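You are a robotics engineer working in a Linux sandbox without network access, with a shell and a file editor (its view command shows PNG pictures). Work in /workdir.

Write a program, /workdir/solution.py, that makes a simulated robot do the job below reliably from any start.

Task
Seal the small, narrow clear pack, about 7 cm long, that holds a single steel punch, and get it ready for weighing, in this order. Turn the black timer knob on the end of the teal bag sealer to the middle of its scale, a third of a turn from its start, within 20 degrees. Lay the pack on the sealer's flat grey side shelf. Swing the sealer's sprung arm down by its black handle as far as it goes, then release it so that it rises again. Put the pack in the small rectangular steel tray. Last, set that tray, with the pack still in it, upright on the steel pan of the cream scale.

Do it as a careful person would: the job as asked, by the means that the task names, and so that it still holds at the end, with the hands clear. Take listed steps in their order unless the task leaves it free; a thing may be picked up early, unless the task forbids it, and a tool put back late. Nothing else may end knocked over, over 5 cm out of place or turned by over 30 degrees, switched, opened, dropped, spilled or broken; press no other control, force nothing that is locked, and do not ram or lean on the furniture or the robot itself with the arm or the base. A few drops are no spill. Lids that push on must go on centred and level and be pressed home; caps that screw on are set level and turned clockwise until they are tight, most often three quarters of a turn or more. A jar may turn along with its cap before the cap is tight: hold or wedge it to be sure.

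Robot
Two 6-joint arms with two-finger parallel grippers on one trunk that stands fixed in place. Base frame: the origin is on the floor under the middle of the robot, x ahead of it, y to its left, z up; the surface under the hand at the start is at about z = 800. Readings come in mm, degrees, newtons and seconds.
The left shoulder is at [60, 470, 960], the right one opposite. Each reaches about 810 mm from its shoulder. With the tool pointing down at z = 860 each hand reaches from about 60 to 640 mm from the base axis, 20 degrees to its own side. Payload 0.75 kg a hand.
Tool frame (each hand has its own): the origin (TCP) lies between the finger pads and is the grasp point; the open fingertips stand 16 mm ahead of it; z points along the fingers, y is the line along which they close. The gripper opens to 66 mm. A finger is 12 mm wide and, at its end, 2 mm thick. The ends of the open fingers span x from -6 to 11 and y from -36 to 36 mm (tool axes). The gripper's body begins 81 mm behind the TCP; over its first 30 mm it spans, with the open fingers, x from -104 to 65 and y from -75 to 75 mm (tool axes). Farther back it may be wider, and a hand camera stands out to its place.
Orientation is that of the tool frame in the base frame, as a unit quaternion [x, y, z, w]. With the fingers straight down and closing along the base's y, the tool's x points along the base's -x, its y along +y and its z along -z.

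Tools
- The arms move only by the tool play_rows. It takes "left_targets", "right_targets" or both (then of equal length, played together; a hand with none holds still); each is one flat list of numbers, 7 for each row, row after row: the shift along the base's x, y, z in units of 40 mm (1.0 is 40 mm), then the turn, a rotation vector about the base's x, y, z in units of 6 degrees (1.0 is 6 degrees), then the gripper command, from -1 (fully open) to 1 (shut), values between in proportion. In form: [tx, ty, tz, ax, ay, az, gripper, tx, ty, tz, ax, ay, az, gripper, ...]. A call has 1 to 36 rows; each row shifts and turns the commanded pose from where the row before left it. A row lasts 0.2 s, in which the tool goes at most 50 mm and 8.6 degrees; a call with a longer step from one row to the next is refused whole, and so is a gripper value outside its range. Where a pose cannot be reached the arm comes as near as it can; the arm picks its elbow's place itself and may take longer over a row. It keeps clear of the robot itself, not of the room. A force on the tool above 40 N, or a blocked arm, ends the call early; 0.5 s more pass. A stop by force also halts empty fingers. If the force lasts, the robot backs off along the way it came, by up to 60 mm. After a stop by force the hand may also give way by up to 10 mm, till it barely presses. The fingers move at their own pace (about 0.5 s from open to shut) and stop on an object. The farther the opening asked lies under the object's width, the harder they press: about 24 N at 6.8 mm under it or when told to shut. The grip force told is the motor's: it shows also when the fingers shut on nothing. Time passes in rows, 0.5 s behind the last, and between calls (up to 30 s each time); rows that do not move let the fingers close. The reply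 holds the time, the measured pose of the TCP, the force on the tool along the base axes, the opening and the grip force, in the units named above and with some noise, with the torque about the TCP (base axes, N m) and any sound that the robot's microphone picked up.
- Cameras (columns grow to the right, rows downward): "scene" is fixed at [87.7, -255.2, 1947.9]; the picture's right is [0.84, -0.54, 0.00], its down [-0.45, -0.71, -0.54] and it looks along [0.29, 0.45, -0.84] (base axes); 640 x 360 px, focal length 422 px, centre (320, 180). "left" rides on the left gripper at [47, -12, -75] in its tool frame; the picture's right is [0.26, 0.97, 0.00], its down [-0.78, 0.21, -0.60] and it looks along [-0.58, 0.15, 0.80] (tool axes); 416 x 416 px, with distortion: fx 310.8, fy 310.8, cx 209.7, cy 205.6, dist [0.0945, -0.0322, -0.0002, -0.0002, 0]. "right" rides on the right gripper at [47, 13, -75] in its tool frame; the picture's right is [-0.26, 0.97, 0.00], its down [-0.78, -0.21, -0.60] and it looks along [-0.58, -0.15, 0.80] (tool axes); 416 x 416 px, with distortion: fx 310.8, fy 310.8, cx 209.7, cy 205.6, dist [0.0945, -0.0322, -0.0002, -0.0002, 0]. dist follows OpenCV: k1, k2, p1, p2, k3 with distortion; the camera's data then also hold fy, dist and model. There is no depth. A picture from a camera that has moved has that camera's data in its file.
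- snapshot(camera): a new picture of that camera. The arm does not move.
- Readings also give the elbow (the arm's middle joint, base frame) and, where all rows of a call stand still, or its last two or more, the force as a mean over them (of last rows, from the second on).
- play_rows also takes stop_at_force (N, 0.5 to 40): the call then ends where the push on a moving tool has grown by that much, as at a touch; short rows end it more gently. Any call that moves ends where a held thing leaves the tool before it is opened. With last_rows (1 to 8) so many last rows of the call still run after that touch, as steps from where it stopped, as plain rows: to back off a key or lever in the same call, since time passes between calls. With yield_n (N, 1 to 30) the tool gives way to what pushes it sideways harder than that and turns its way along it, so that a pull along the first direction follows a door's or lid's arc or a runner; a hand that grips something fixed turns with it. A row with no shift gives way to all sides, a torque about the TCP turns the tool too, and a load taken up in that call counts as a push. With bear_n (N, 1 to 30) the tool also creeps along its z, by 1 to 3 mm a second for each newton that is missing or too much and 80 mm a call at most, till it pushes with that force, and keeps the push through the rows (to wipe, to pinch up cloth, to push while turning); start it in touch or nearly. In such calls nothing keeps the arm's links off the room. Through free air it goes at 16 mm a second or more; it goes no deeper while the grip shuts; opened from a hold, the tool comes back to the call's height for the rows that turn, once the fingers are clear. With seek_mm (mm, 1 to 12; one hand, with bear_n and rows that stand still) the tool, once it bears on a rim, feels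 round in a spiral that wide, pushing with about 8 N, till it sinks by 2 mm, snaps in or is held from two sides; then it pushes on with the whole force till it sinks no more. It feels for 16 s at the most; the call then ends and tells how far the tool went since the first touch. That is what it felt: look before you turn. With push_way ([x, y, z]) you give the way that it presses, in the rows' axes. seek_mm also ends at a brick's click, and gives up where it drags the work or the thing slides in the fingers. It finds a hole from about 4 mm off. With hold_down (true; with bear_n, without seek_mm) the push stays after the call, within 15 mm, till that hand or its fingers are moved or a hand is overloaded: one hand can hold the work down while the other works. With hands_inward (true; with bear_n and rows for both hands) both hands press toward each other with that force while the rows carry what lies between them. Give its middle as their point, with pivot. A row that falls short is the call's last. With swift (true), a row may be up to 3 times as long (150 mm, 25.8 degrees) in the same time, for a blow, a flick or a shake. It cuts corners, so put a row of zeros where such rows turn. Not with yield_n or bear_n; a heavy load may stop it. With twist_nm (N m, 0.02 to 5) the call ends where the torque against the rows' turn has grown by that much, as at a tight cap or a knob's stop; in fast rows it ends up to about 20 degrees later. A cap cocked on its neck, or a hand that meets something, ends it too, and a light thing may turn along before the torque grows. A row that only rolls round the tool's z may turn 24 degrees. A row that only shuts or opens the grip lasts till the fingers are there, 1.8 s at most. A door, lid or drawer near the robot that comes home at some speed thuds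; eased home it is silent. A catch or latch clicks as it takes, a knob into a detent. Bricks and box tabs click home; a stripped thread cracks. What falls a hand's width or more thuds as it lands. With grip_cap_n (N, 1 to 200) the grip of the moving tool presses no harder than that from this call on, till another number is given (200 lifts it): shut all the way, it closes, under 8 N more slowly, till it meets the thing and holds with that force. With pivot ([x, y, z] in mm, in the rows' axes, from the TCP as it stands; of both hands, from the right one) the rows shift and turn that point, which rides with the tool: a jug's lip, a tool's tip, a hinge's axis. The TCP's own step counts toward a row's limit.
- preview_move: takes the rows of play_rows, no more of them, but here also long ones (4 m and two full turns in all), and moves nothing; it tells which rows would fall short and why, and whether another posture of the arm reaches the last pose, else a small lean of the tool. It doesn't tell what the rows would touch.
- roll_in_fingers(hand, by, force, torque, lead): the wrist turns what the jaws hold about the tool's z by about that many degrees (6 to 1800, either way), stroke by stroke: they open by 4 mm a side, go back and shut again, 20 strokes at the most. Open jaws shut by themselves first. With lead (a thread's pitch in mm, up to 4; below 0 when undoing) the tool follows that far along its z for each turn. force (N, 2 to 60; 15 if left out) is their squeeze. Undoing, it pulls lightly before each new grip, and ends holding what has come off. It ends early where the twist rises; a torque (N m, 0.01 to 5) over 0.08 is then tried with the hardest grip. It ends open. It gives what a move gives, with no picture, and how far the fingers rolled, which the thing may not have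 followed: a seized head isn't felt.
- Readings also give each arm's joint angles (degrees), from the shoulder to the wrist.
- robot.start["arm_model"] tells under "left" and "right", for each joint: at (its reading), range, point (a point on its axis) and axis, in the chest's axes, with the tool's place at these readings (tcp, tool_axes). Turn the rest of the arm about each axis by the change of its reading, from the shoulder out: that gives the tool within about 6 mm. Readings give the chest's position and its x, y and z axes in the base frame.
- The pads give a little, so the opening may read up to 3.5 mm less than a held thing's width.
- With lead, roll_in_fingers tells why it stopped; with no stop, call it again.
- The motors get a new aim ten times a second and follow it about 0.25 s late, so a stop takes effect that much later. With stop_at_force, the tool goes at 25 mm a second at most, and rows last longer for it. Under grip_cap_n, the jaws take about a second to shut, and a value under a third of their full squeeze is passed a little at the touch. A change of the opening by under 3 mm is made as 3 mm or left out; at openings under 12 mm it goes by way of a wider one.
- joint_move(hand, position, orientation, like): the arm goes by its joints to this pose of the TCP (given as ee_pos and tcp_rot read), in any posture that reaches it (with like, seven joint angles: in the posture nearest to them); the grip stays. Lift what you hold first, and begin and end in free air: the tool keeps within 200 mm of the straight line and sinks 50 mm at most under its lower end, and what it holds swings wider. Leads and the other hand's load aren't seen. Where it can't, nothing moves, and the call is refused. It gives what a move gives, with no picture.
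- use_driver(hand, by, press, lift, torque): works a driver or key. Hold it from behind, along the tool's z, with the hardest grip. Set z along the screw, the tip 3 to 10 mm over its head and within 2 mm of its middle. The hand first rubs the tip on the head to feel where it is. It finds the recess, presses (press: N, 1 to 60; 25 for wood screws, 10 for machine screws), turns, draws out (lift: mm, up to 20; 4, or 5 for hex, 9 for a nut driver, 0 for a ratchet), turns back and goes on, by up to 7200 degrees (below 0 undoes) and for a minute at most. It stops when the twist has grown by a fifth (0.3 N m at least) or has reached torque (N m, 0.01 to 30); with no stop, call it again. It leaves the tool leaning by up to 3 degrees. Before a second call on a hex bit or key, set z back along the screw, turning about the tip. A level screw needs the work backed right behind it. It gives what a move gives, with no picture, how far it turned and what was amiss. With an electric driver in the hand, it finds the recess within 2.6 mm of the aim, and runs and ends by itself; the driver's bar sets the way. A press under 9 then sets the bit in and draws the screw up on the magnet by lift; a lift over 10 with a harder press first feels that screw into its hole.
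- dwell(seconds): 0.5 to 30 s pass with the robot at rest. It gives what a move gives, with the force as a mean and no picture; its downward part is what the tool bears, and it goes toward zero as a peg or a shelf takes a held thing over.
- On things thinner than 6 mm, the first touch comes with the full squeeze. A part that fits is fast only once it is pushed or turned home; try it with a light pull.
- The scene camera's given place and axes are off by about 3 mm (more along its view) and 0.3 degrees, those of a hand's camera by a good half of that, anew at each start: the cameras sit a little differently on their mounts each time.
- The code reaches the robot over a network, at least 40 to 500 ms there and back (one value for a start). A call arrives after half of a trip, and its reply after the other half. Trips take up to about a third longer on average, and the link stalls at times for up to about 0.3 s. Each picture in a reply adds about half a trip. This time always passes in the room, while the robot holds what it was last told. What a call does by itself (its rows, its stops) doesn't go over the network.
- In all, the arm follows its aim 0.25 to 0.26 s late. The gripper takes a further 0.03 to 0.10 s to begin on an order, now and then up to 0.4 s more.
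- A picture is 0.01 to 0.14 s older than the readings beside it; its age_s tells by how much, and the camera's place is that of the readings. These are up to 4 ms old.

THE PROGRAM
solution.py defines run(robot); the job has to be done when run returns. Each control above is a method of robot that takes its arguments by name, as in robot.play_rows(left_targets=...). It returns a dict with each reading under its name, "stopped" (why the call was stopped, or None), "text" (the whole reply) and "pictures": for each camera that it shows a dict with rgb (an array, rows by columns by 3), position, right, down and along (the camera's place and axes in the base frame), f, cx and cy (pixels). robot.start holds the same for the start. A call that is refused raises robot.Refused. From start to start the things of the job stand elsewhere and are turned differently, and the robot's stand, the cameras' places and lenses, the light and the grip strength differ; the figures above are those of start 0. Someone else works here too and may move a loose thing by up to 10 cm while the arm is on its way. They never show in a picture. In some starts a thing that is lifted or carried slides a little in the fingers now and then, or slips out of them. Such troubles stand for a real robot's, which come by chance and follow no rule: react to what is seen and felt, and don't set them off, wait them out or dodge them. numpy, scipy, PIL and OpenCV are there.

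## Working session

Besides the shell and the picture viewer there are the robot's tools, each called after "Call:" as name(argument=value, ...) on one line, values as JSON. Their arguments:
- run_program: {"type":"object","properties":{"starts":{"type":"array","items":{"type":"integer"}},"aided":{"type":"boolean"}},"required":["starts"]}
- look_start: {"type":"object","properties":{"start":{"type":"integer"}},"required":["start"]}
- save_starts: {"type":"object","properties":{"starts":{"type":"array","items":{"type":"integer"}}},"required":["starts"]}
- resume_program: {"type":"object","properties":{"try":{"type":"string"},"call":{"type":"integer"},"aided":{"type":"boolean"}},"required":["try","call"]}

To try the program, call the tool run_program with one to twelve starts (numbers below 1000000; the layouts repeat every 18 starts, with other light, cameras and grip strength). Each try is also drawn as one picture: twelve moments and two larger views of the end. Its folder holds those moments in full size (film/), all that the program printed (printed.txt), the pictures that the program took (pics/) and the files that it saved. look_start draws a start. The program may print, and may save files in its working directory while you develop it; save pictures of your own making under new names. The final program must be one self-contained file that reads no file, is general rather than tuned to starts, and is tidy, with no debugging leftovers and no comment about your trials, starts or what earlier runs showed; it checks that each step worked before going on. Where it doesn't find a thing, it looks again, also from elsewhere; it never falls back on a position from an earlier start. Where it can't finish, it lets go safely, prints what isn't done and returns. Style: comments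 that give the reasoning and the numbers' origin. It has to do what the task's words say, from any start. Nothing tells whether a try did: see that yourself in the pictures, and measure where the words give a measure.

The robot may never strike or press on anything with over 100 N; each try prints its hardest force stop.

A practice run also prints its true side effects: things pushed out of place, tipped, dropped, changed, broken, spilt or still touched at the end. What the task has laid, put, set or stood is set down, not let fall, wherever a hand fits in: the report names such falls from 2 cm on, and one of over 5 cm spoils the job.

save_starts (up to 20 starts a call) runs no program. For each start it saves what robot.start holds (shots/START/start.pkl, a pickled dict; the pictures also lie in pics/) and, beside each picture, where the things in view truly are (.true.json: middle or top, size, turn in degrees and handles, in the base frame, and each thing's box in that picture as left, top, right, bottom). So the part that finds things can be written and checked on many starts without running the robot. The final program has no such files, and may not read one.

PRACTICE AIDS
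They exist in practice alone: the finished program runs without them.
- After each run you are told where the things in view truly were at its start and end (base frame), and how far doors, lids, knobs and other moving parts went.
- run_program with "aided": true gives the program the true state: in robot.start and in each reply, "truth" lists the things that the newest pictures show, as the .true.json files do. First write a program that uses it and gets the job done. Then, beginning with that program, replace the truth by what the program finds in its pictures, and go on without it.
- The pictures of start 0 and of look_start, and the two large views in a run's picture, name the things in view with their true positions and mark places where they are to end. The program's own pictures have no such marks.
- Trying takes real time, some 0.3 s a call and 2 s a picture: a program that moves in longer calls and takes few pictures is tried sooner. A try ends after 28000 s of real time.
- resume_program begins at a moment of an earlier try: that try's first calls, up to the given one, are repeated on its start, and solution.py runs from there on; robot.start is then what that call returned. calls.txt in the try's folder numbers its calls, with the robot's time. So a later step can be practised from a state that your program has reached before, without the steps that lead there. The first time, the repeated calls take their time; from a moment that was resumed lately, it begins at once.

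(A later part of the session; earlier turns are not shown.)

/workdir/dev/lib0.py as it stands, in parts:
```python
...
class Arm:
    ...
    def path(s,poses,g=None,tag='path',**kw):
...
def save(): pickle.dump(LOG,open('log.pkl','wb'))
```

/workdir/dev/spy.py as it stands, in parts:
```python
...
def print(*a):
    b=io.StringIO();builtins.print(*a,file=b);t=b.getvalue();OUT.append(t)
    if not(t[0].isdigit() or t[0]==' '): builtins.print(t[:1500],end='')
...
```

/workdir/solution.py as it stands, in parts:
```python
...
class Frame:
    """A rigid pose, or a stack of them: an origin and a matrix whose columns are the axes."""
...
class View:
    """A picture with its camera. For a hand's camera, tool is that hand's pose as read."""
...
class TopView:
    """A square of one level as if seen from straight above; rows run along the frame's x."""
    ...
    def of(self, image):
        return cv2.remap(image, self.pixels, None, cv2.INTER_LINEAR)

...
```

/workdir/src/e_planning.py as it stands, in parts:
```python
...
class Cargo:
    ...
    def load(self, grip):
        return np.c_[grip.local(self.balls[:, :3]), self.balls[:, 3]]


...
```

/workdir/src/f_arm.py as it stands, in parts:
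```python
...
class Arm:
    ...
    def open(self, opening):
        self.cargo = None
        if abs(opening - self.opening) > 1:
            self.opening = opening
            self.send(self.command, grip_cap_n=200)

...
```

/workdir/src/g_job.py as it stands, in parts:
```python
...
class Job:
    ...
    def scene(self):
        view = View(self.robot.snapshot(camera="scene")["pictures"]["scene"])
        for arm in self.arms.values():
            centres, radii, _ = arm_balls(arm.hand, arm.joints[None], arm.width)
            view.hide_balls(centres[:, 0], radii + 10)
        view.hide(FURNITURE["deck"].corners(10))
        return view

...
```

Call:
run_program(starts=[108000,108001,108002,108003,108004,108005,108006,108007,108008,108009,108010,108011], aided=false)

```text
start 108000: the program ran to its end; ended at 264 s after 180 calls; force stops 0; side effects: none; picture: runs/017_start108000/film.png
truly, at the start (base frame, mm): sealing time dial middle [371.0, 400.0, 833.0], turned to 0.0 degrees (shut 0.0, open 240.0); wrapped punch middle [485.0, 154.0, 808.0], turned 67.0 degrees; sealer tray top [560.0, 348.0, 875.0], turned -90.0 degrees; sealer arm middle [559.0, 400.0, 976.0], turned to -0.0 degrees (shut 0.0, open 22.0); parts tray top [392.0, -35.0, 804.0], turned 69.0 degrees; small parts tray middle [392.0, -35.0, 810.0], turned 69.0 degrees; scale pan top [654.0, 101.0, 870.0], turned 90.0 degrees; inspection stamp middle [450.0, -700.0, 835.0], turned -90.0 degrees
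truly, at the end (base frame, mm): wrapped punch middle [646.0, 109.0, 891.0]; sealer tray top [560.0, 348.0, 875.0], turned -90.0 degrees; sealer arm middle [559.0, 400.0, 976.0], turned to -0.0 degrees (shut 0.0, open 22.0); parts tray top [651.0, 110.0, 874.0], turned 130.0 degrees; small parts tray middle [651.0, 110.0, 880.0], turned 130.0 degrees; scale pan top [654.0, 101.0, 870.0], turned 90.0 degrees; bag sealer middle [580.0, 338.0, 857.0], turned -90.0 degrees; inspection stamp middle [450.0, -700.0, 835.0], turned -90.0 degrees
truly, parts that move: sealing time dial turns from 0 (shut) to 240 (open) degrees: 0 at the start, 0 to 117.2 on the way, 117.2 at the end; sealer arm turns from 0 (shut) to 22 (open) degrees: -0 at the start, -0 to 22 on the way, -0 at the end; tare key slides from 0 (shut) to 2 (open) mm: -0 at the start, -0 to -0 on the way, -0 at the end; scale's power key slides from 0 (shut) to 2 (open) mm: -0 at the start, -0 to -0 on the way, -0 at the end
All done.

start 108001: the program ran to its end; ended at 258 s after 185 calls; force stops 0; side effects: none; picture: runs/017_start108001/film.png
truly, at the start (base frame, mm): sealing time dial middle [371.0, 200.0, 833.0], turned to 0.0 degrees (shut 0.0, open 240.0); wrapped punch middle [464.0, -20.0, 808.0], turned 3.0 degrees; sealer tray top [560.0, 148.0, 875.0], turned -90.0 degrees; sealer arm middle [559.0, 200.0, 976.0], turned to -0.0 degrees (shut 0.0, open 22.0); parts tray top [409.0, -144.0, 804.0], turned -48.0 degrees; small parts tray middle [409.0, -144.0, 810.0], turned -48.0 degrees; scale pan top [654.0, -99.0, 870.0], turned 90.0 degrees
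truly, at the end (base frame, mm): sealing time dial middle [371.0, 200.0, 833.0], turned to 118.0 degrees (shut 0.0, open 240.0); wrapped punch middle [641.0, -102.0, 891.0]; sealer tray top [560.0, 148.0, 875.0], turned -90.0 degrees; sealer arm middle [559.0, 200.0, 976.0], turned to -0.0 degrees (shut 0.0, open 22.0); parts tray top [651.0, -93.0, 874.0], turned 29.0 degrees; small parts tray middle [651.0, -93.0, 880.0], turned 29.0 degrees; scale pan top [654.0, -99.0, 870.0], turned 90.0 degrees
truly, parts that move: sealing time dial turns from 0 (shut) to 240 (open) degrees: 0 at the start, 0 to 118 on the way, 118 at the end; sealer arm turns from 0 (shut) to 22 (open) degrees: -0 at the start, -0 to 22 on the way, -0 at the end; scale's power key slides from 0 (shut) to 2 (open) mm: -0 at the start, -0 to -0 on the way, -0 at the end; tare key slides from 0 (shut) to 2 (open) mm: -0 at the start, -0 to -0 on the way, -0 at the end
All done.

start 108002: the program ran to its end; ended at 305 s after 218 calls; force stops 0; side effects: none; picture: runs/017_start108002/film.png
truly, at the start (base frame, mm): sealing time dial middle [371.0, 200.0, 833.0], turned to 0.0 degrees (shut 0.0, open 240.0); wrapped punch middle [402.0, -23.0, 808.0], turned -119.0 degrees; sealer tray top [560.0, 148.0, 875.0], turned -90.0 degrees; sealer arm middle [559.0, 200.0, 976.0], turned to -0.0 degrees (shut 0.0, open 22.0); parts tray top [342.0, -176.0, 804.0], turned -83.0 degrees; small parts tray middle [342.0, -176.0, 810.0], turned -83.0 degrees; scale pan top [654.0, -99.0, 870.0], turned 90.0 degrees
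truly, at the end (base frame, mm): wrapped punch middle [658.0, -101.0, 890.0]; sealer tray top [560.0, 148.0, 875.0], turned -90.0 degrees; sealer arm middle [559.0, 200.0, 976.0], turned to -0.0 degrees (shut 0.0, open 22.0); parts tray top [659.0, -92.0, 874.0], turned 45.0 degrees; small parts tray middle [659.0, -92.0, 880.0], turned 45.0 degrees; scale pan top [654.0, -99.0, 870.0], turned 90.0 degrees
truly, parts that move: sealing time dial turns from 0 (shut) to 240 (open) degrees: 0 at the start, 0 to 119.7 on the way, 119.7 at the end; sealer arm turns from 0 (shut) to 22 (open) degrees: -0 at the start, -0 to 22 on the way, -0 at the end; tare key slides from 0 (shut) to 2 (open) mm: -0 at the start, -0 to -0 on the way, -0 at the end; scale's power key slides from 0 (shut) to 2 (open) mm: -0 at the start, -0 to -0 on the way, -0 at the end
All done.

start 108003: the program ran to its end; ended at 305 s after 191 calls; force stops 0; side effects: none; picture: runs/017_start108003/film.png
truly, at the start (base frame, mm): sealing time dial middle [371.0, 200.0, 833.0], turned to 0.0 degrees (shut 0.0, open 240.0); wrapped punch middle [451.0, -30.0, 808.0], turned -152.0 degrees; sealer tray top [560.0, 148.0, 875.0], turned -90.0 degrees; sealer arm middle [559.0, 200.0, 976.0], turned to -0.0 degrees (shut 0.0, open 22.0); parts tray top [360.0, -130.0, 804.0], turned 5.0 degrees; small parts tray middle [360.0, -130.0, 810.0], turned 5.0 degrees; scale pan top [654.0, -99.0, 870.0], turned 90.0 degrees
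truly, at the end (base frame, mm): sealing time dial middle [371.0, 200.0, 833.0], turned to 115.0 degrees (shut 0.0, open 240.0); wrapped punch middle [656.0, -101.0, 892.0]; sealer tray top [560.0, 148.0, 875.0], turned -90.0 degrees; sealer arm middle [559.0, 200.0, 976.0], turned to -0.0 degrees (shut 0.0, open 22.0); parts tray top [660.0, -103.0, 874.0], turned 13.0 degrees; small parts tray middle [660.0, -103.0, 880.0], turned 13.0 degrees; scale pan top [654.0, -99.0, 870.0], turned 90.0 degrees
truly, parts that move: sealing time dial turns from 0 (shut) to 240 (open) degrees: 0 at the start, 0 to 115 on the way, 115 at the end; sealer arm turns from 0 (shut) to 22 (open) degrees: -0 at the start, -0 to 22 on the way, -0 at the end; scale's power key slides from 0 (shut) to 2 (open) mm: -0 at the start, -0 to -0 on the way, -0 at the end; tare key slides from 0 (shut) to 2 (open) mm: -0 at the start, -0 to -0 on the way, -0 at the end; degreaser spray trigger turns from 0 (shut) to 20 (open) degrees: -0 at the start, -0 to -0 on the way, -0 at the end
fill_tray: the tray has been moved
All done.

start 108004: the program ran to its end; ended at 338 s after 180 calls; force stops 0; side effects: none; picture: runs/017_start108004/film.png
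truly, at the start (base frame, mm): sealing time dial middle [321.0, 200.0, 833.0], turned to 0.0 degrees (shut 0.0, open 240.0); wrapped punch middle [389.0, 2.0, 808.0], turned -85.0 degrees; sealer tray top [510.0, 148.0, 875.0], turned -90.0 degrees; sealer arm middle [509.0, 200.0, 976.0], turned to -0.0 degrees (shut 0.0, open 22.0); parts tray top [383.0, -112.0, 804.0], turned 106.0 degrees; small parts tray middle [383.0, -112.0, 810.0], turned 106.0 degrees; scale pan top [604.0, -99.0, 870.0], turned 90.0 degrees; bag sealer middle [530.0, 139.0, 857.0], turned -90.0 degrees
truly, at the end (base frame, mm): wrapped punch middle [602.0, -110.0, 890.0]; sealer tray top [510.0, 148.0, 875.0], turned -90.0 degrees; sealer arm middle [509.0, 200.0, 976.0], turned to -0.0 degrees (shut 0.0, open 22.0); parts tray top [600.0, -116.0, 874.0], turned -118.0 degrees; small parts tray middle [600.0, -116.0, 880.0], turned -118.0 degrees; scale pan top [604.0, -99.0, 870.0], turned 90.0 degrees
truly, parts that move: sealing time dial turns from 0 (shut) to 240 (open) degrees: 0 at the start, 0 to 121.4 on the way, 121.4 at the end; sealer arm turns from 0 (shut) to 22 (open) degrees: -0 at the start, -0 to 22 on the way, -0 at the end; tare key slides from 0 (shut) to 2 (open) mm: -0 at the start, -0 to -0 on the way, -0 at the end; scale's power key slides from 0 (shut) to 2 (open) mm: -0 at the start, -0 to -0 on the way, -0 at the end
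All done.

start 108005: the program ran to its end; ended at 321 s after 198 calls; force stops 0; side effects: none; picture: runs/017_start108005/film.png
truly, at the start (base frame, mm): sealing time dial middle [321.0, 200.0, 833.0], turned to 0.0 degrees (shut 0.0, open 240.0); wrapped punch middle [319.0, -29.0, 808.0], turned 158.0 degrees; sealer tray top [510.0, 148.0, 875.0], turned -90.0 degrees; sealer arm middle [509.0, 200.0, 976.0], turned to -0.0 degrees (shut 0.0, open 22.0); parts tray top [317.0, -207.0, 804.0], turned -105.0 degrees; small parts tray middle [317.0, -207.0, 810.0], turned -105.0 degrees; scale pan top [604.0, -99.0, 870.0], turned 90.0 degrees
truly, at the end (base frame, mm): sealing time dial middle [321.0, 200.0, 833.0], turned to 124.3 degrees (shut 0.0, open 240.0); wrapped punch middle [603.0, -109.0, 890.0]; sealer tray top [510.0, 148.0, 875.0], turned -90.0 degrees; sealer arm middle [509.0, 200.0, 976.0], turned to -0.0 degrees (shut 0.0, open 22.0); parts tray top [603.0, -115.0, 874.0], turned -148.0 degrees; small parts tray middle [603.0, -115.0, 880.0], turned -148.0 degrees; scale pan top [604.0, -99.0, 870.0], turned 90.0 degrees
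truly, parts that move: sealing time dial turns from 0 (shut) to 240 (open) degrees: 0 at the start, 0 to 124.3 on the way, 124.3 at the end; sealer arm turns from 0 (shut) to 22 (open) degrees: -0 at the start, -0 to 22 on the way, -0 at the end; tare key slides from 0 (shut) to 2 (open) mm: -0 at the start, -0 to -0 on the way, -0 at the end; scale's power key slides from 0 (shut) to 2 (open) mm: -0 at the start, -0 to -0 on the way, -0 at the end; degreaser spray trigger turns from 0 (shut) to 20 (open) degrees: -0 at the start, -0 to -0 on the way, -0 at the end
All done.

start 108006: the program ran to its end; ended at 287 s after 196 calls; force stops 0; side effects: none; picture: runs/017_start108006/film.png
truly, at the start (base frame, mm): sealing time dial middle [371.0, 200.0, 833.0], turned to 0.0 degrees (shut 0.0, open 240.0); wrapped punch middle [468.0, -2.0, 808.0], turned -82.0 degrees; sealer tray top [560.0, 148.0, 875.0], turned -90.0 degrees; sealer arm middle [559.0, 200.0, 976.0], turned to -0.0 degrees (shut 0.0, open 22.0); parts tray top [419.0, -160.0, 804.0], turned -135.0 degrees; small parts tray middle [419.0, -160.0, 810.0], turned -135.0 degrees; scale pan top [654.0, -99.0, 870.0], turned 90.0 degrees
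truly, at the end (base frame, mm): sealing time dial middle [371.0, 200.0, 833.0], turned to 114.8 degrees (shut 0.0, open 240.0); wrapped punch middle [651.0, -109.0, 890.0]; sealer tray top [560.0, 148.0, 875.0], turned -90.0 degrees; sealer arm middle [559.0, 200.0, 976.0], turned to -0.0 degrees (shut 0.0, open 22.0); parts tray top [647.0, -103.0, 874.0], turned 151.0 degrees; small parts tray middle [647.0, -103.0, 880.0], turned 151.0 degrees; scale pan top [654.0, -99.0, 870.0], turned 90.0 degrees
truly, parts that move: sealing time dial turns from 0 (shut) to 240 (open) degrees: 0 at the start, 0 to 114.8 on the way, 114.8 at the end; sealer arm turns from 0 (shut) to 22 (open) degrees: -0 at the start, -0 to 22 on the way, -0 at the end; tare key slides from 0 (shut) to 2 (open) mm: -0 at the start, -0 to -0 on the way, -0 at the end; scale's power key slides from 0 (shut) to 2 (open) mm: -0 at the start, -0 to -0 on the way, -0 at the end
All done.

start 108007: the program ran to its end; ended at 345 s after 193 calls; force stops 0; side effects: none; picture: runs/017_start108007/film.png
truly, at the start (base frame, mm): sealing time dial middle [371.0, 200.0, 833.0], turned to 0.0 degrees (shut 0.0, open 240.0); wrapped punch middle [444.0, -36.0, 808.0], turned 106.0 degrees; sealer tray top [560.0, 148.0, 875.0], turned -90.0 degrees; sealer arm middle [559.0, 200.0, 976.0], turned to -0.0 degrees (shut 0.0, open 22.0); parts tray top [444.0, -178.0, 804.0], turned 147.0 degrees; small parts tray middle [444.0, -178.0, 810.0], turned 147.0 degrees; scale pan top [654.0, -99.0, 870.0], turned 90.0 degrees
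truly, at the end (base frame, mm): sealing time dial middle [371.0, 200.0, 833.0], turned to 117.9 degrees (shut 0.0, open 240.0); wrapped punch middle [638.0, -95.0, 892.0]; sealer tray top [560.0, 148.0, 875.0], turned -90.0 degrees; sealer arm middle [559.0, 200.0, 976.0], turned to -0.0 degrees (shut 0.0, open 22.0); parts tray top [639.0, -98.0, 874.0], turned -163.0 degrees; small parts tray middle [639.0, -98.0, 880.0], turned -163.0 degrees; scale pan top [654.0, -99.0, 870.0], turned 90.0 degrees
truly, parts that move: sealing time dial turns from 0 (shut) to 240 (open) degrees: 0 at the start, 0 to 117.9 on the way, 117.9 at the end; sealer arm turns from 0 (shut) to 22 (open) degrees: -0 at the start, -0 to 22 on the way, -0 at the end; tare key slides from 0 (shut) to 2 (open) mm: -0 at the start, -0 to -0 on the way, -0 at the end; scale's power key slides from 0 (shut) to 2 (open) mm: -0 at the start, -0 to -0 on the way, -0 at the end
All done.

start 108008: the program ran to its end; ended at 294 s after 176 calls; force stops 0; side effects: none; picture: runs/017_start108008/film.png
truly, at the start (base frame, mm): sealing time dial middle [321.0, 150.0, 833.0], turned to 0.0 degrees (shut 0.0, open 240.0); wrapped punch middle [413.0, -57.0, 808.0], turned 99.0 degrees; sealer tray top [510.0, 98.0, 875.0], turned -90.0 degrees; sealer arm middle [509.0, 150.0, 976.0], turned to -0.0 degrees (shut 0.0, open 22.0); parts tray top [363.0, -152.0, 804.0], turned 72.0 degrees; small parts tray middle [363.0, -152.0, 810.0], turned 72.0 degrees; scale pan top [604.0, -149.0, 870.0], turned 90.0 degrees
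truly, at the end (base frame, mm): sealing time dial middle [321.0, 150.0, 833.0], turned to 116.4 degrees (shut 0.0, open 240.0); wrapped punch middle [604.0, -145.0, 891.0]; sealer tray top [510.0, 98.0, 875.0], turned -90.0 degrees; sealer arm middle [509.0, 150.0, 976.0], turned to -0.0 degrees (shut 0.0, open 22.0); parts tray top [607.0, -147.0, 874.0], turned 64.0 degrees; small parts tray middle [607.0, -147.0, 880.0], turned 64.0 degrees; scale pan top [604.0, -149.0, 870.0], turned 90.0 degrees
truly, parts that move: sealing time dial turns from 0 (shut) to 240 (open) degrees: 0 at the start, 0 to 116.4 on the way, 116.4 at the end; sealer arm turns from 0 (shut) to 22 (open) degrees: -0 at the start, -0 to 22 on the way, -0 at the end; scale's power key slides from 0 (shut) to 2 (open) mm: -0 at the start, -0 to -0 on the way, -0 at the end; tare key slides from 0 (shut) to 2 (open) mm: -0 at the start, -0 to -0 on the way, -0 at the end
All done.

start 108009: the program ran to its end; ended at 305 s after 198 calls; force stops 0; side effects: none; picture: runs/017_start108009/film.png
truly, at the start (base frame, mm): sealing time dial middle [371.0, 400.0, 833.0], turned to 0.0 degrees (shut 0.0, open 240.0); wrapped punch middle [452.0, 123.0, 808.0], turned -7.0 degrees; sealer tray top [560.0, 348.0, 875.0], turned -90.0 degrees; sealer arm middle [559.0, 400.0, 976.0], turned to -0.0 degrees (shut 0.0, open 22.0); parts tray top [377.0, -31.0, 804.0], turned -69.0 degrees; small parts tray middle [377.0, -31.0, 810.0], turned -69.0 degrees; scale pan top [654.0, 101.0, 870.0], turned 90.0 degrees; inspection stamp middle [450.0, -700.0, 835.0], turned -90.0 degrees
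truly, at the end (base frame, mm): sealing time dial middle [371.0, 400.0, 833.0], turned to 118.1 degrees (shut 0.0, open 240.0); wrapped punch middle [646.0, 109.0, 891.0]; sealer tray top [560.0, 348.0, 875.0], turned -90.0 degrees; sealer arm middle [559.0, 400.0, 976.0], turned to -0.0 degrees (shut 0.0, open 22.0); parts tray top [647.0, 111.0, 874.0], turned -19.0 degrees; small parts tray middle [647.0, 111.0, 880.0], turned -19.0 degrees; scale pan top [654.0, 101.0, 870.0], turned 90.0 degrees; bag sealer middle [580.0, 338.0, 857.0], turned -90.0 degrees; inspection stamp middle [450.0, -700.0, 835.0], turned -90.0 degrees
truly, parts that move: sealing time dial turns from 0 (shut) to 240 (open) degrees: 0 at the start, 0 to 118.1 on the way, 118.1 at the end; sealer arm turns from 0 (shut) to 22 (open) degrees: -0 at the start, -0 to 22 on the way, -0 at the end; scale's power key slides from 0 (shut) to 2 (open) mm: -0 at the start, -0 to -0 on the way, -0 at the end; tare key slides from 0 (shut) to 2 (open) mm: -0 at the start, -0 to -0 on the way, -0 at the end
All done.

start 108010: the program ran to its end; ended at 263 s after 179 calls; force stops 0; side effects: none; picture: runs/017_start108010/film.png
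truly, at the start (base frame, mm): sealing time dial middle [371.0, 400.0, 833.0], turned to 0.0 degrees (shut 0.0, open 240.0); wrapped punch middle [409.0, 187.0, 808.0], turned -103.0 degrees; sealer tray top [560.0, 348.0, 875.0], turned -90.0 degrees; sealer arm middle [559.0, 400.0, 976.0], turned to -0.0 degrees (shut 0.0, open 22.0); parts tray top [381.0, -49.0, 804.0], turned 36.0 degrees; small parts tray middle [381.0, -49.0, 810.0], turned 36.0 degrees; scale pan top [654.0, 101.0, 870.0], turned 90.0 degrees; inspection stamp middle [450.0, -700.0, 835.0], turned -90.0 degrees
truly, at the end (base frame, mm): wrapped punch middle [673.0, 79.0, 890.0]; sealer tray top [560.0, 348.0, 875.0], turned -90.0 degrees; sealer arm middle [559.0, 400.0, 976.0], turned to -0.0 degrees (shut 0.0, open 22.0); parts tray top [657.0, 91.0, 874.0], turned 129.0 degrees; small parts tray middle [657.0, 91.0, 880.0], turned 129.0 degrees; scale pan top [654.0, 101.0, 870.0], turned 90.0 degrees; bag sealer middle [580.0, 339.0, 857.0], turned -90.0 degrees; inspection stamp middle [450.0, -700.0, 835.0], turned -90.0 degrees
truly, parts that move: sealing time dial turns from 0 (shut) to 240 (open) degrees: 0 at the start, 0 to 116.8 on the way, 116.8 at the end; sealer arm turns from 0 (shut) to 22 (open) degrees: -0 at the start, -0 to 22 on the way, -0 at the end; tare key slides from 0 (shut) to 2 (open) mm: -0 at the start, -0 to -0 on the way, -0 at the end; scale's power key slides from 0 (shut) to 2 (open) mm: -0 at the start, -0 to -0 on the way, -0 at the end
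All done.

start 108011: the program ran to its end; ended at 278 s after 177 calls; force stops 0; side effects: none; picture: runs/017_start108011/film.png
truly, at the start (base frame, mm): sealing time dial middle [371.0, 100.0, 833.0], turned to 0.0 degrees (shut 0.0, open 240.0); wrapped punch middle [371.0, -179.0, 808.0], turned -98.0 degrees; sealer tray top [560.0, 48.0, 875.0], turned -90.0 degrees; sealer arm middle [559.0, 100.0, 976.0], turned to -0.0 degrees (shut 0.0, open 22.0); parts tray top [483.0, -226.0, 804.0], turned 104.0 degrees; small parts tray middle [483.0, -226.0, 810.0], turned 104.0 degrees; scale pan top [654.0, -199.0, 870.0], turned 90.0 degrees
truly, at the end (base frame, mm): sealing time dial middle [371.0, 100.0, 833.0], turned to 123.4 degrees (shut 0.0, open 240.0); wrapped punch middle [646.0, -214.0, 890.0]; sealer tray top [560.0, 48.0, 875.0], turned -90.0 degrees; sealer arm middle [559.0, 100.0, 976.0], turned to -0.0 degrees (shut 0.0, open 22.0); parts tray top [653.0, -204.0, 874.0], turned 63.0 degrees; small parts tray middle [653.0, -204.0, 880.0], turned 63.0 degrees; scale pan top [654.0, -199.0, 870.0], turned 90.0 degrees
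truly, parts that move: sealing time dial turns from 0 (shut) to 240 (open) degrees: 0 at the start, 0 to 123.4 on the way, 123.4 at the end; sealer arm turns from 0 (shut) to 22 (open) degrees: -0 at the start, -0 to 22 on the way, -0 at the end; scale's power key slides from 0 (shut) to 2 (open) mm: -0 at the start, -0 to -0 on the way, -0 at the end; tare key slides from 0 (shut) to 2 (open) mm: -0 at the start, -0 to -0 on the way, -0 at the end
All done.
```

View /workdir/runs/017_start108010/film.png

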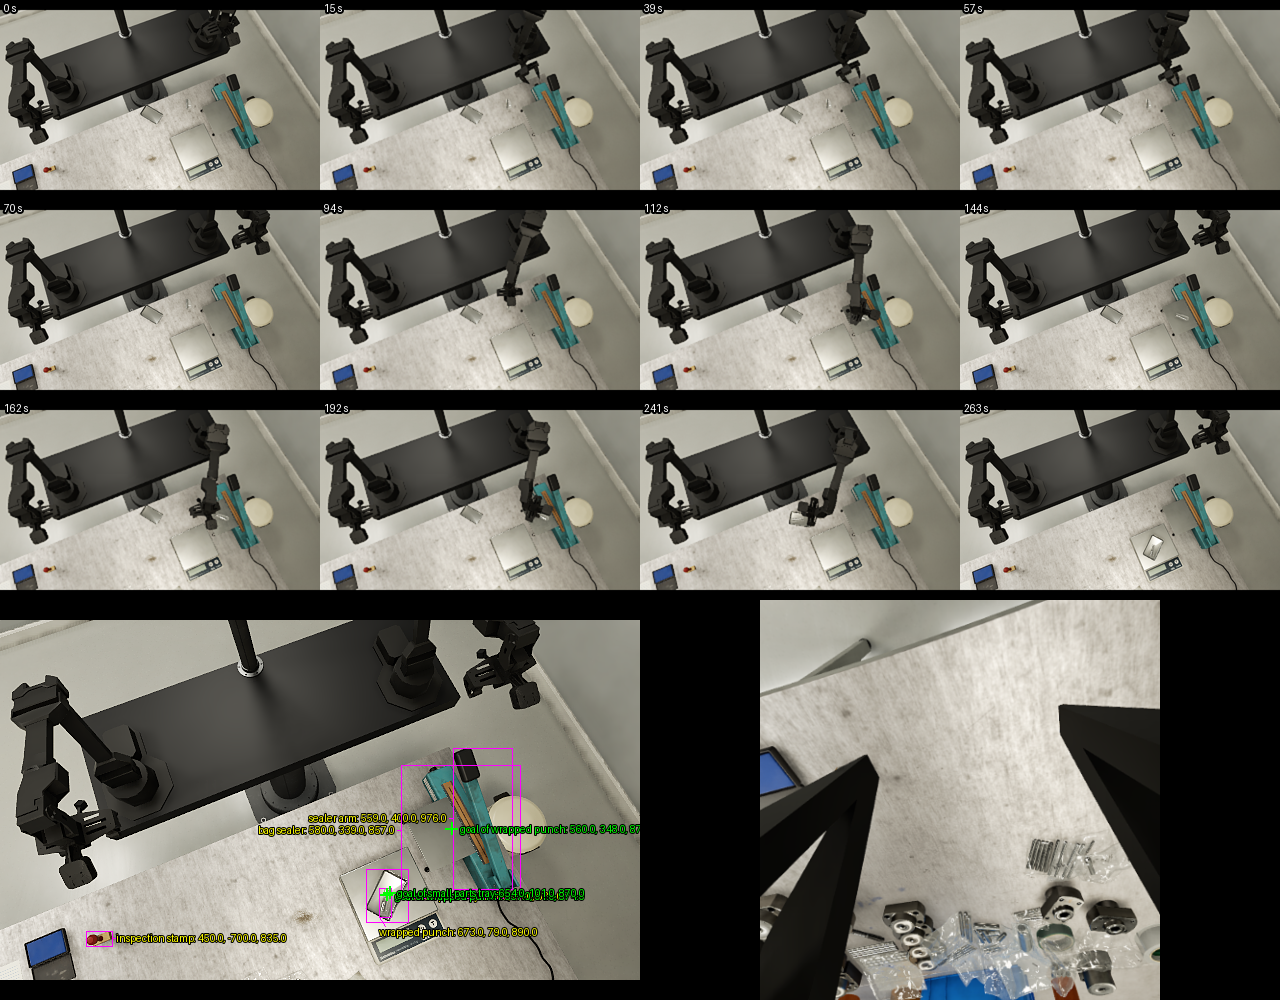

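```bash
cd /workdir; cp solution.py bak/solution_017.py; ls runs/017_start108010 runs/017_start108010/pics | head -70; head -5 runs/017_start108010/calls.txt | cut -c1-200
```

```text
runs/017_start108010:
calls.txt
film
film.png
pics
printed.txt
solution.py

runs/017_start108010/pics:
000_left.json
000_left.png
000_right.json
000_right.png
000_scene.json
000_scene.png
002_scene.json
002_scene.png
007_left.json
007_left.png
010_left.json
010_left.png
013_left.json
013_left.png
026_left.json
026_left.png
029_left.json
029_left.png
031_left.json
031_left.png
044_left.json
044_left.png
051_scene.json
051_scene.png
055_left.json
055_left.png
067_left.json
067_left.png
092_left.json
092_left.png
096_left.json
096_left.png
115_scene.json
115_scene.png
119_left.json
119_left.png
123_scene.json
123_scene.png
126_left.json
126_left.png
132_left.json
132_left.png
134_left.json
134_left.png
151_left.json
151_left.png
173_left.json
173_left.png
175_left.json
175_left.png
177_left.json
177_left.png
208_left.json
208_left.png
210_scene.json
210_scene.png
1 1.5 s joint_move
2 1.6 s snapshot
3 7.2 s joint_move
4 9.5 s joint_move
5 11.6 s joint_move
```

```bash
cd /workdir; python3 - <<'E'
import json,glob
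t=json.load(open(sorted(glob.glob('shots/0/pics/*scene.true.json'))[0]))
for x in (t if isinstance(t,list) else t.get('things',t)): print(x)
E
grep -h "find_packs_close" runs/016_start*/spy.txt | grep -E "89[0-9]\.0\] None|88[0-9]\.0\] None" | sed -E 's/.*true //' | sort | uniq -c | sort -k1 -n -r | head -30
```

```text
{'name': 'sealing time dial', 'centre': [371.0, 400.0, 833.0], 'handles': [[370.0, 400.0, 833.0]], 'moves': 'turns', 'axis': [1.0, 0.0, 0.0], 'pivot': [379.0, 400.0, 833.0], 'now': 0.0, 'shut_open': [0.0, 240.0], 'box': [282, 175, 289, 184]}
{'name': 'wrapped punch', 'centre': [485.0, 154.0, 808.0], 'size': [31.0, 74.0, 24.0], 'yaw': 67.0, 'tilt': 47, 'foot_top_z': [785.0, 830.0], 'box': [348, 221, 372, 230]}
{'name': 'sealer tray', 'top': [560.0, 348.0, 875.0], 'size': [170.0, 160.0], 'yaw': -90.0}
{'name': 'sealer arm', 'centre': [559.0, 400.0, 976.0], 'handles': [[439.0, 400.0, 1048.0]], 'moves': 'turns', 'axis': [0.0, -1.0, 0.0], 'pivot': [750.0, 400.0, 897.0], 'now': -0.0, 'shut_open': [0.0, 22.0], 'box': [284, 110, 392, 139]}
{'name': 'parts tray', 'top': [392.0, -35.0, 804.0], 'size': [117.0, 67.0], 'yaw': 69.0}
{'name': 'small parts tray', 'centre': [392.0, -35.0, 810.0], 'size': [125.0, 75.0, 20.0], 'yaw': 69.0, 'tilt': 0, 'foot_top_z': [800.0, 820.0], 'box': [355, 270, 393, 320]}
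{'name': 'scale pan', 'top': [654.0, 101.0, 870.0], 'size': [210.0, 188.0], 'yaw': 90.0}
{'name': 'inspection stamp', 'centre': [450.0, -700.0, 835.0], 'size': [50.0, 28.0, 70.0], 'yaw': -90.0, 'tilt': 0, 'foot_top_z': [800.0, 870.0]}
      8 [482.0, 161.0, 892.0] None tilt None')
      7 [509.0, 115.0, 890.0] None tilt None')
      6 [522.0, 17.0, 891.0] None tilt None')
      4 [569.0, 310.0, 892.0] None tilt None')
      4 [551.0, 314.0, 891.0] None tilt None')
      4 [547.0, 305.0, 892.0] None tilt None')
      4 [530.0, 102.0, 890.0] None tilt None')
      4 [523.0, 86.0, 890.0] None tilt None')
      4 [486.0, 163.0, 891.0] None tilt None')
      4 [474.0, 117.0, 890.0] None tilt None')
      1 [658.0, 96.0, 890.0] None tilt None')
      1 [657.0, -96.0, 890.0] None tilt None')
      1 [656.0, -100.0, 890.0] None tilt None')
      1 [647.0, -192.0, 890.0] None tilt None')
      1 [642.0, -94.0, 891.0] None tilt None')
      1 [633.0, 125.0, 891.0] None tilt None')
      1 [626.0, 108.0, 890.0] None tilt None')
      1 [618.0, -99.0, 890.0] None tilt None')
      1 [603.0, -46.0, 891.0] None tilt None')
      1 [597.0, -67.0, 890.0] None tilt None')
```

```bash
cd /workdir; cat > dev/shelf.py <<'E'
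"""Top views of the shelf in the scene picture taken right after the lever's swing; the true shelf region is drawn in."""
import sys,glob,json,os;sys.path.insert(0,'/workdir')
from solution import *
from PIL import Image
K={**dict.fromkeys((0,9,10,12,13),(371,400)),**dict.fromkeys((1,2,3,6,7),(371,200)),4:(321,200),5:(321,200),8:(321,150),14:(321,150),11:(371,100),15:(321,250),16:(321,250),17:(321,350)}
tiles=[]
for r in sorted(sum((glob.glob(f'runs/{p}*') for p in sys.argv[1:]),[])):
    s=int(r.split('start')[1]);k=Frame([*K[s%18],800])
    ps=sorted(glob.glob(r+'/pics/*.png'));sc=[i for i,p in enumerate(ps) if 'scene' in p]
    # the picture after the swing is the first of two scene pictures with just one or two hand pictures between them
    pick=[a for a,b in zip(sc[2:],sc[3:]) if 2<=b-a<=3] or sc[3:4]
    p=ps[pick[0]];d=json.load(open(p[:-3]+'json'));d=d.get('camera',d);d['rgb']=np.array(Image.open(p).convert('RGB'))
    v=View(d);top=TopView(v,k*Frame([189,-70,80]),130,1.0)
    im=np.ascontiguousarray(top.of(v.rgb).clip(0,255).astype(np.uint8))
    cv2.rectangle(im,(130+70-137,130-80),(130+70+33,130+80),(255,0,255),1)
    im=np.ascontiguousarray(im[::-1,::-1]);cv2.putText(im,f'{s} #{os.path.basename(p)[:3]}',(4,16),0,0.5,(255,255,0),1);tiles.append(im)
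while len(tiles)%4: tiles.append(0*tiles[0])
Image.fromarray(np.vstack([np.hstack(tiles[i:i+4]) for i in range(0,len(tiles),4)])).save('pics/shelf.png')
E
cat runs/017_start108010/pics/115_scene.json | head -c 400; python3 dev/shelf.py 017
```

```text
{"position": [621.0, -96.9, 1995.2], "right": [0.39, 0.9208, 0.0], "down": [0.8863, -0.3754, -0.2712], "along": [-0.2497, 0.1058, -0.9625], "f": 390.1, "cx": 320.0, "cy": 180.0, "age_s": 0.017}
```

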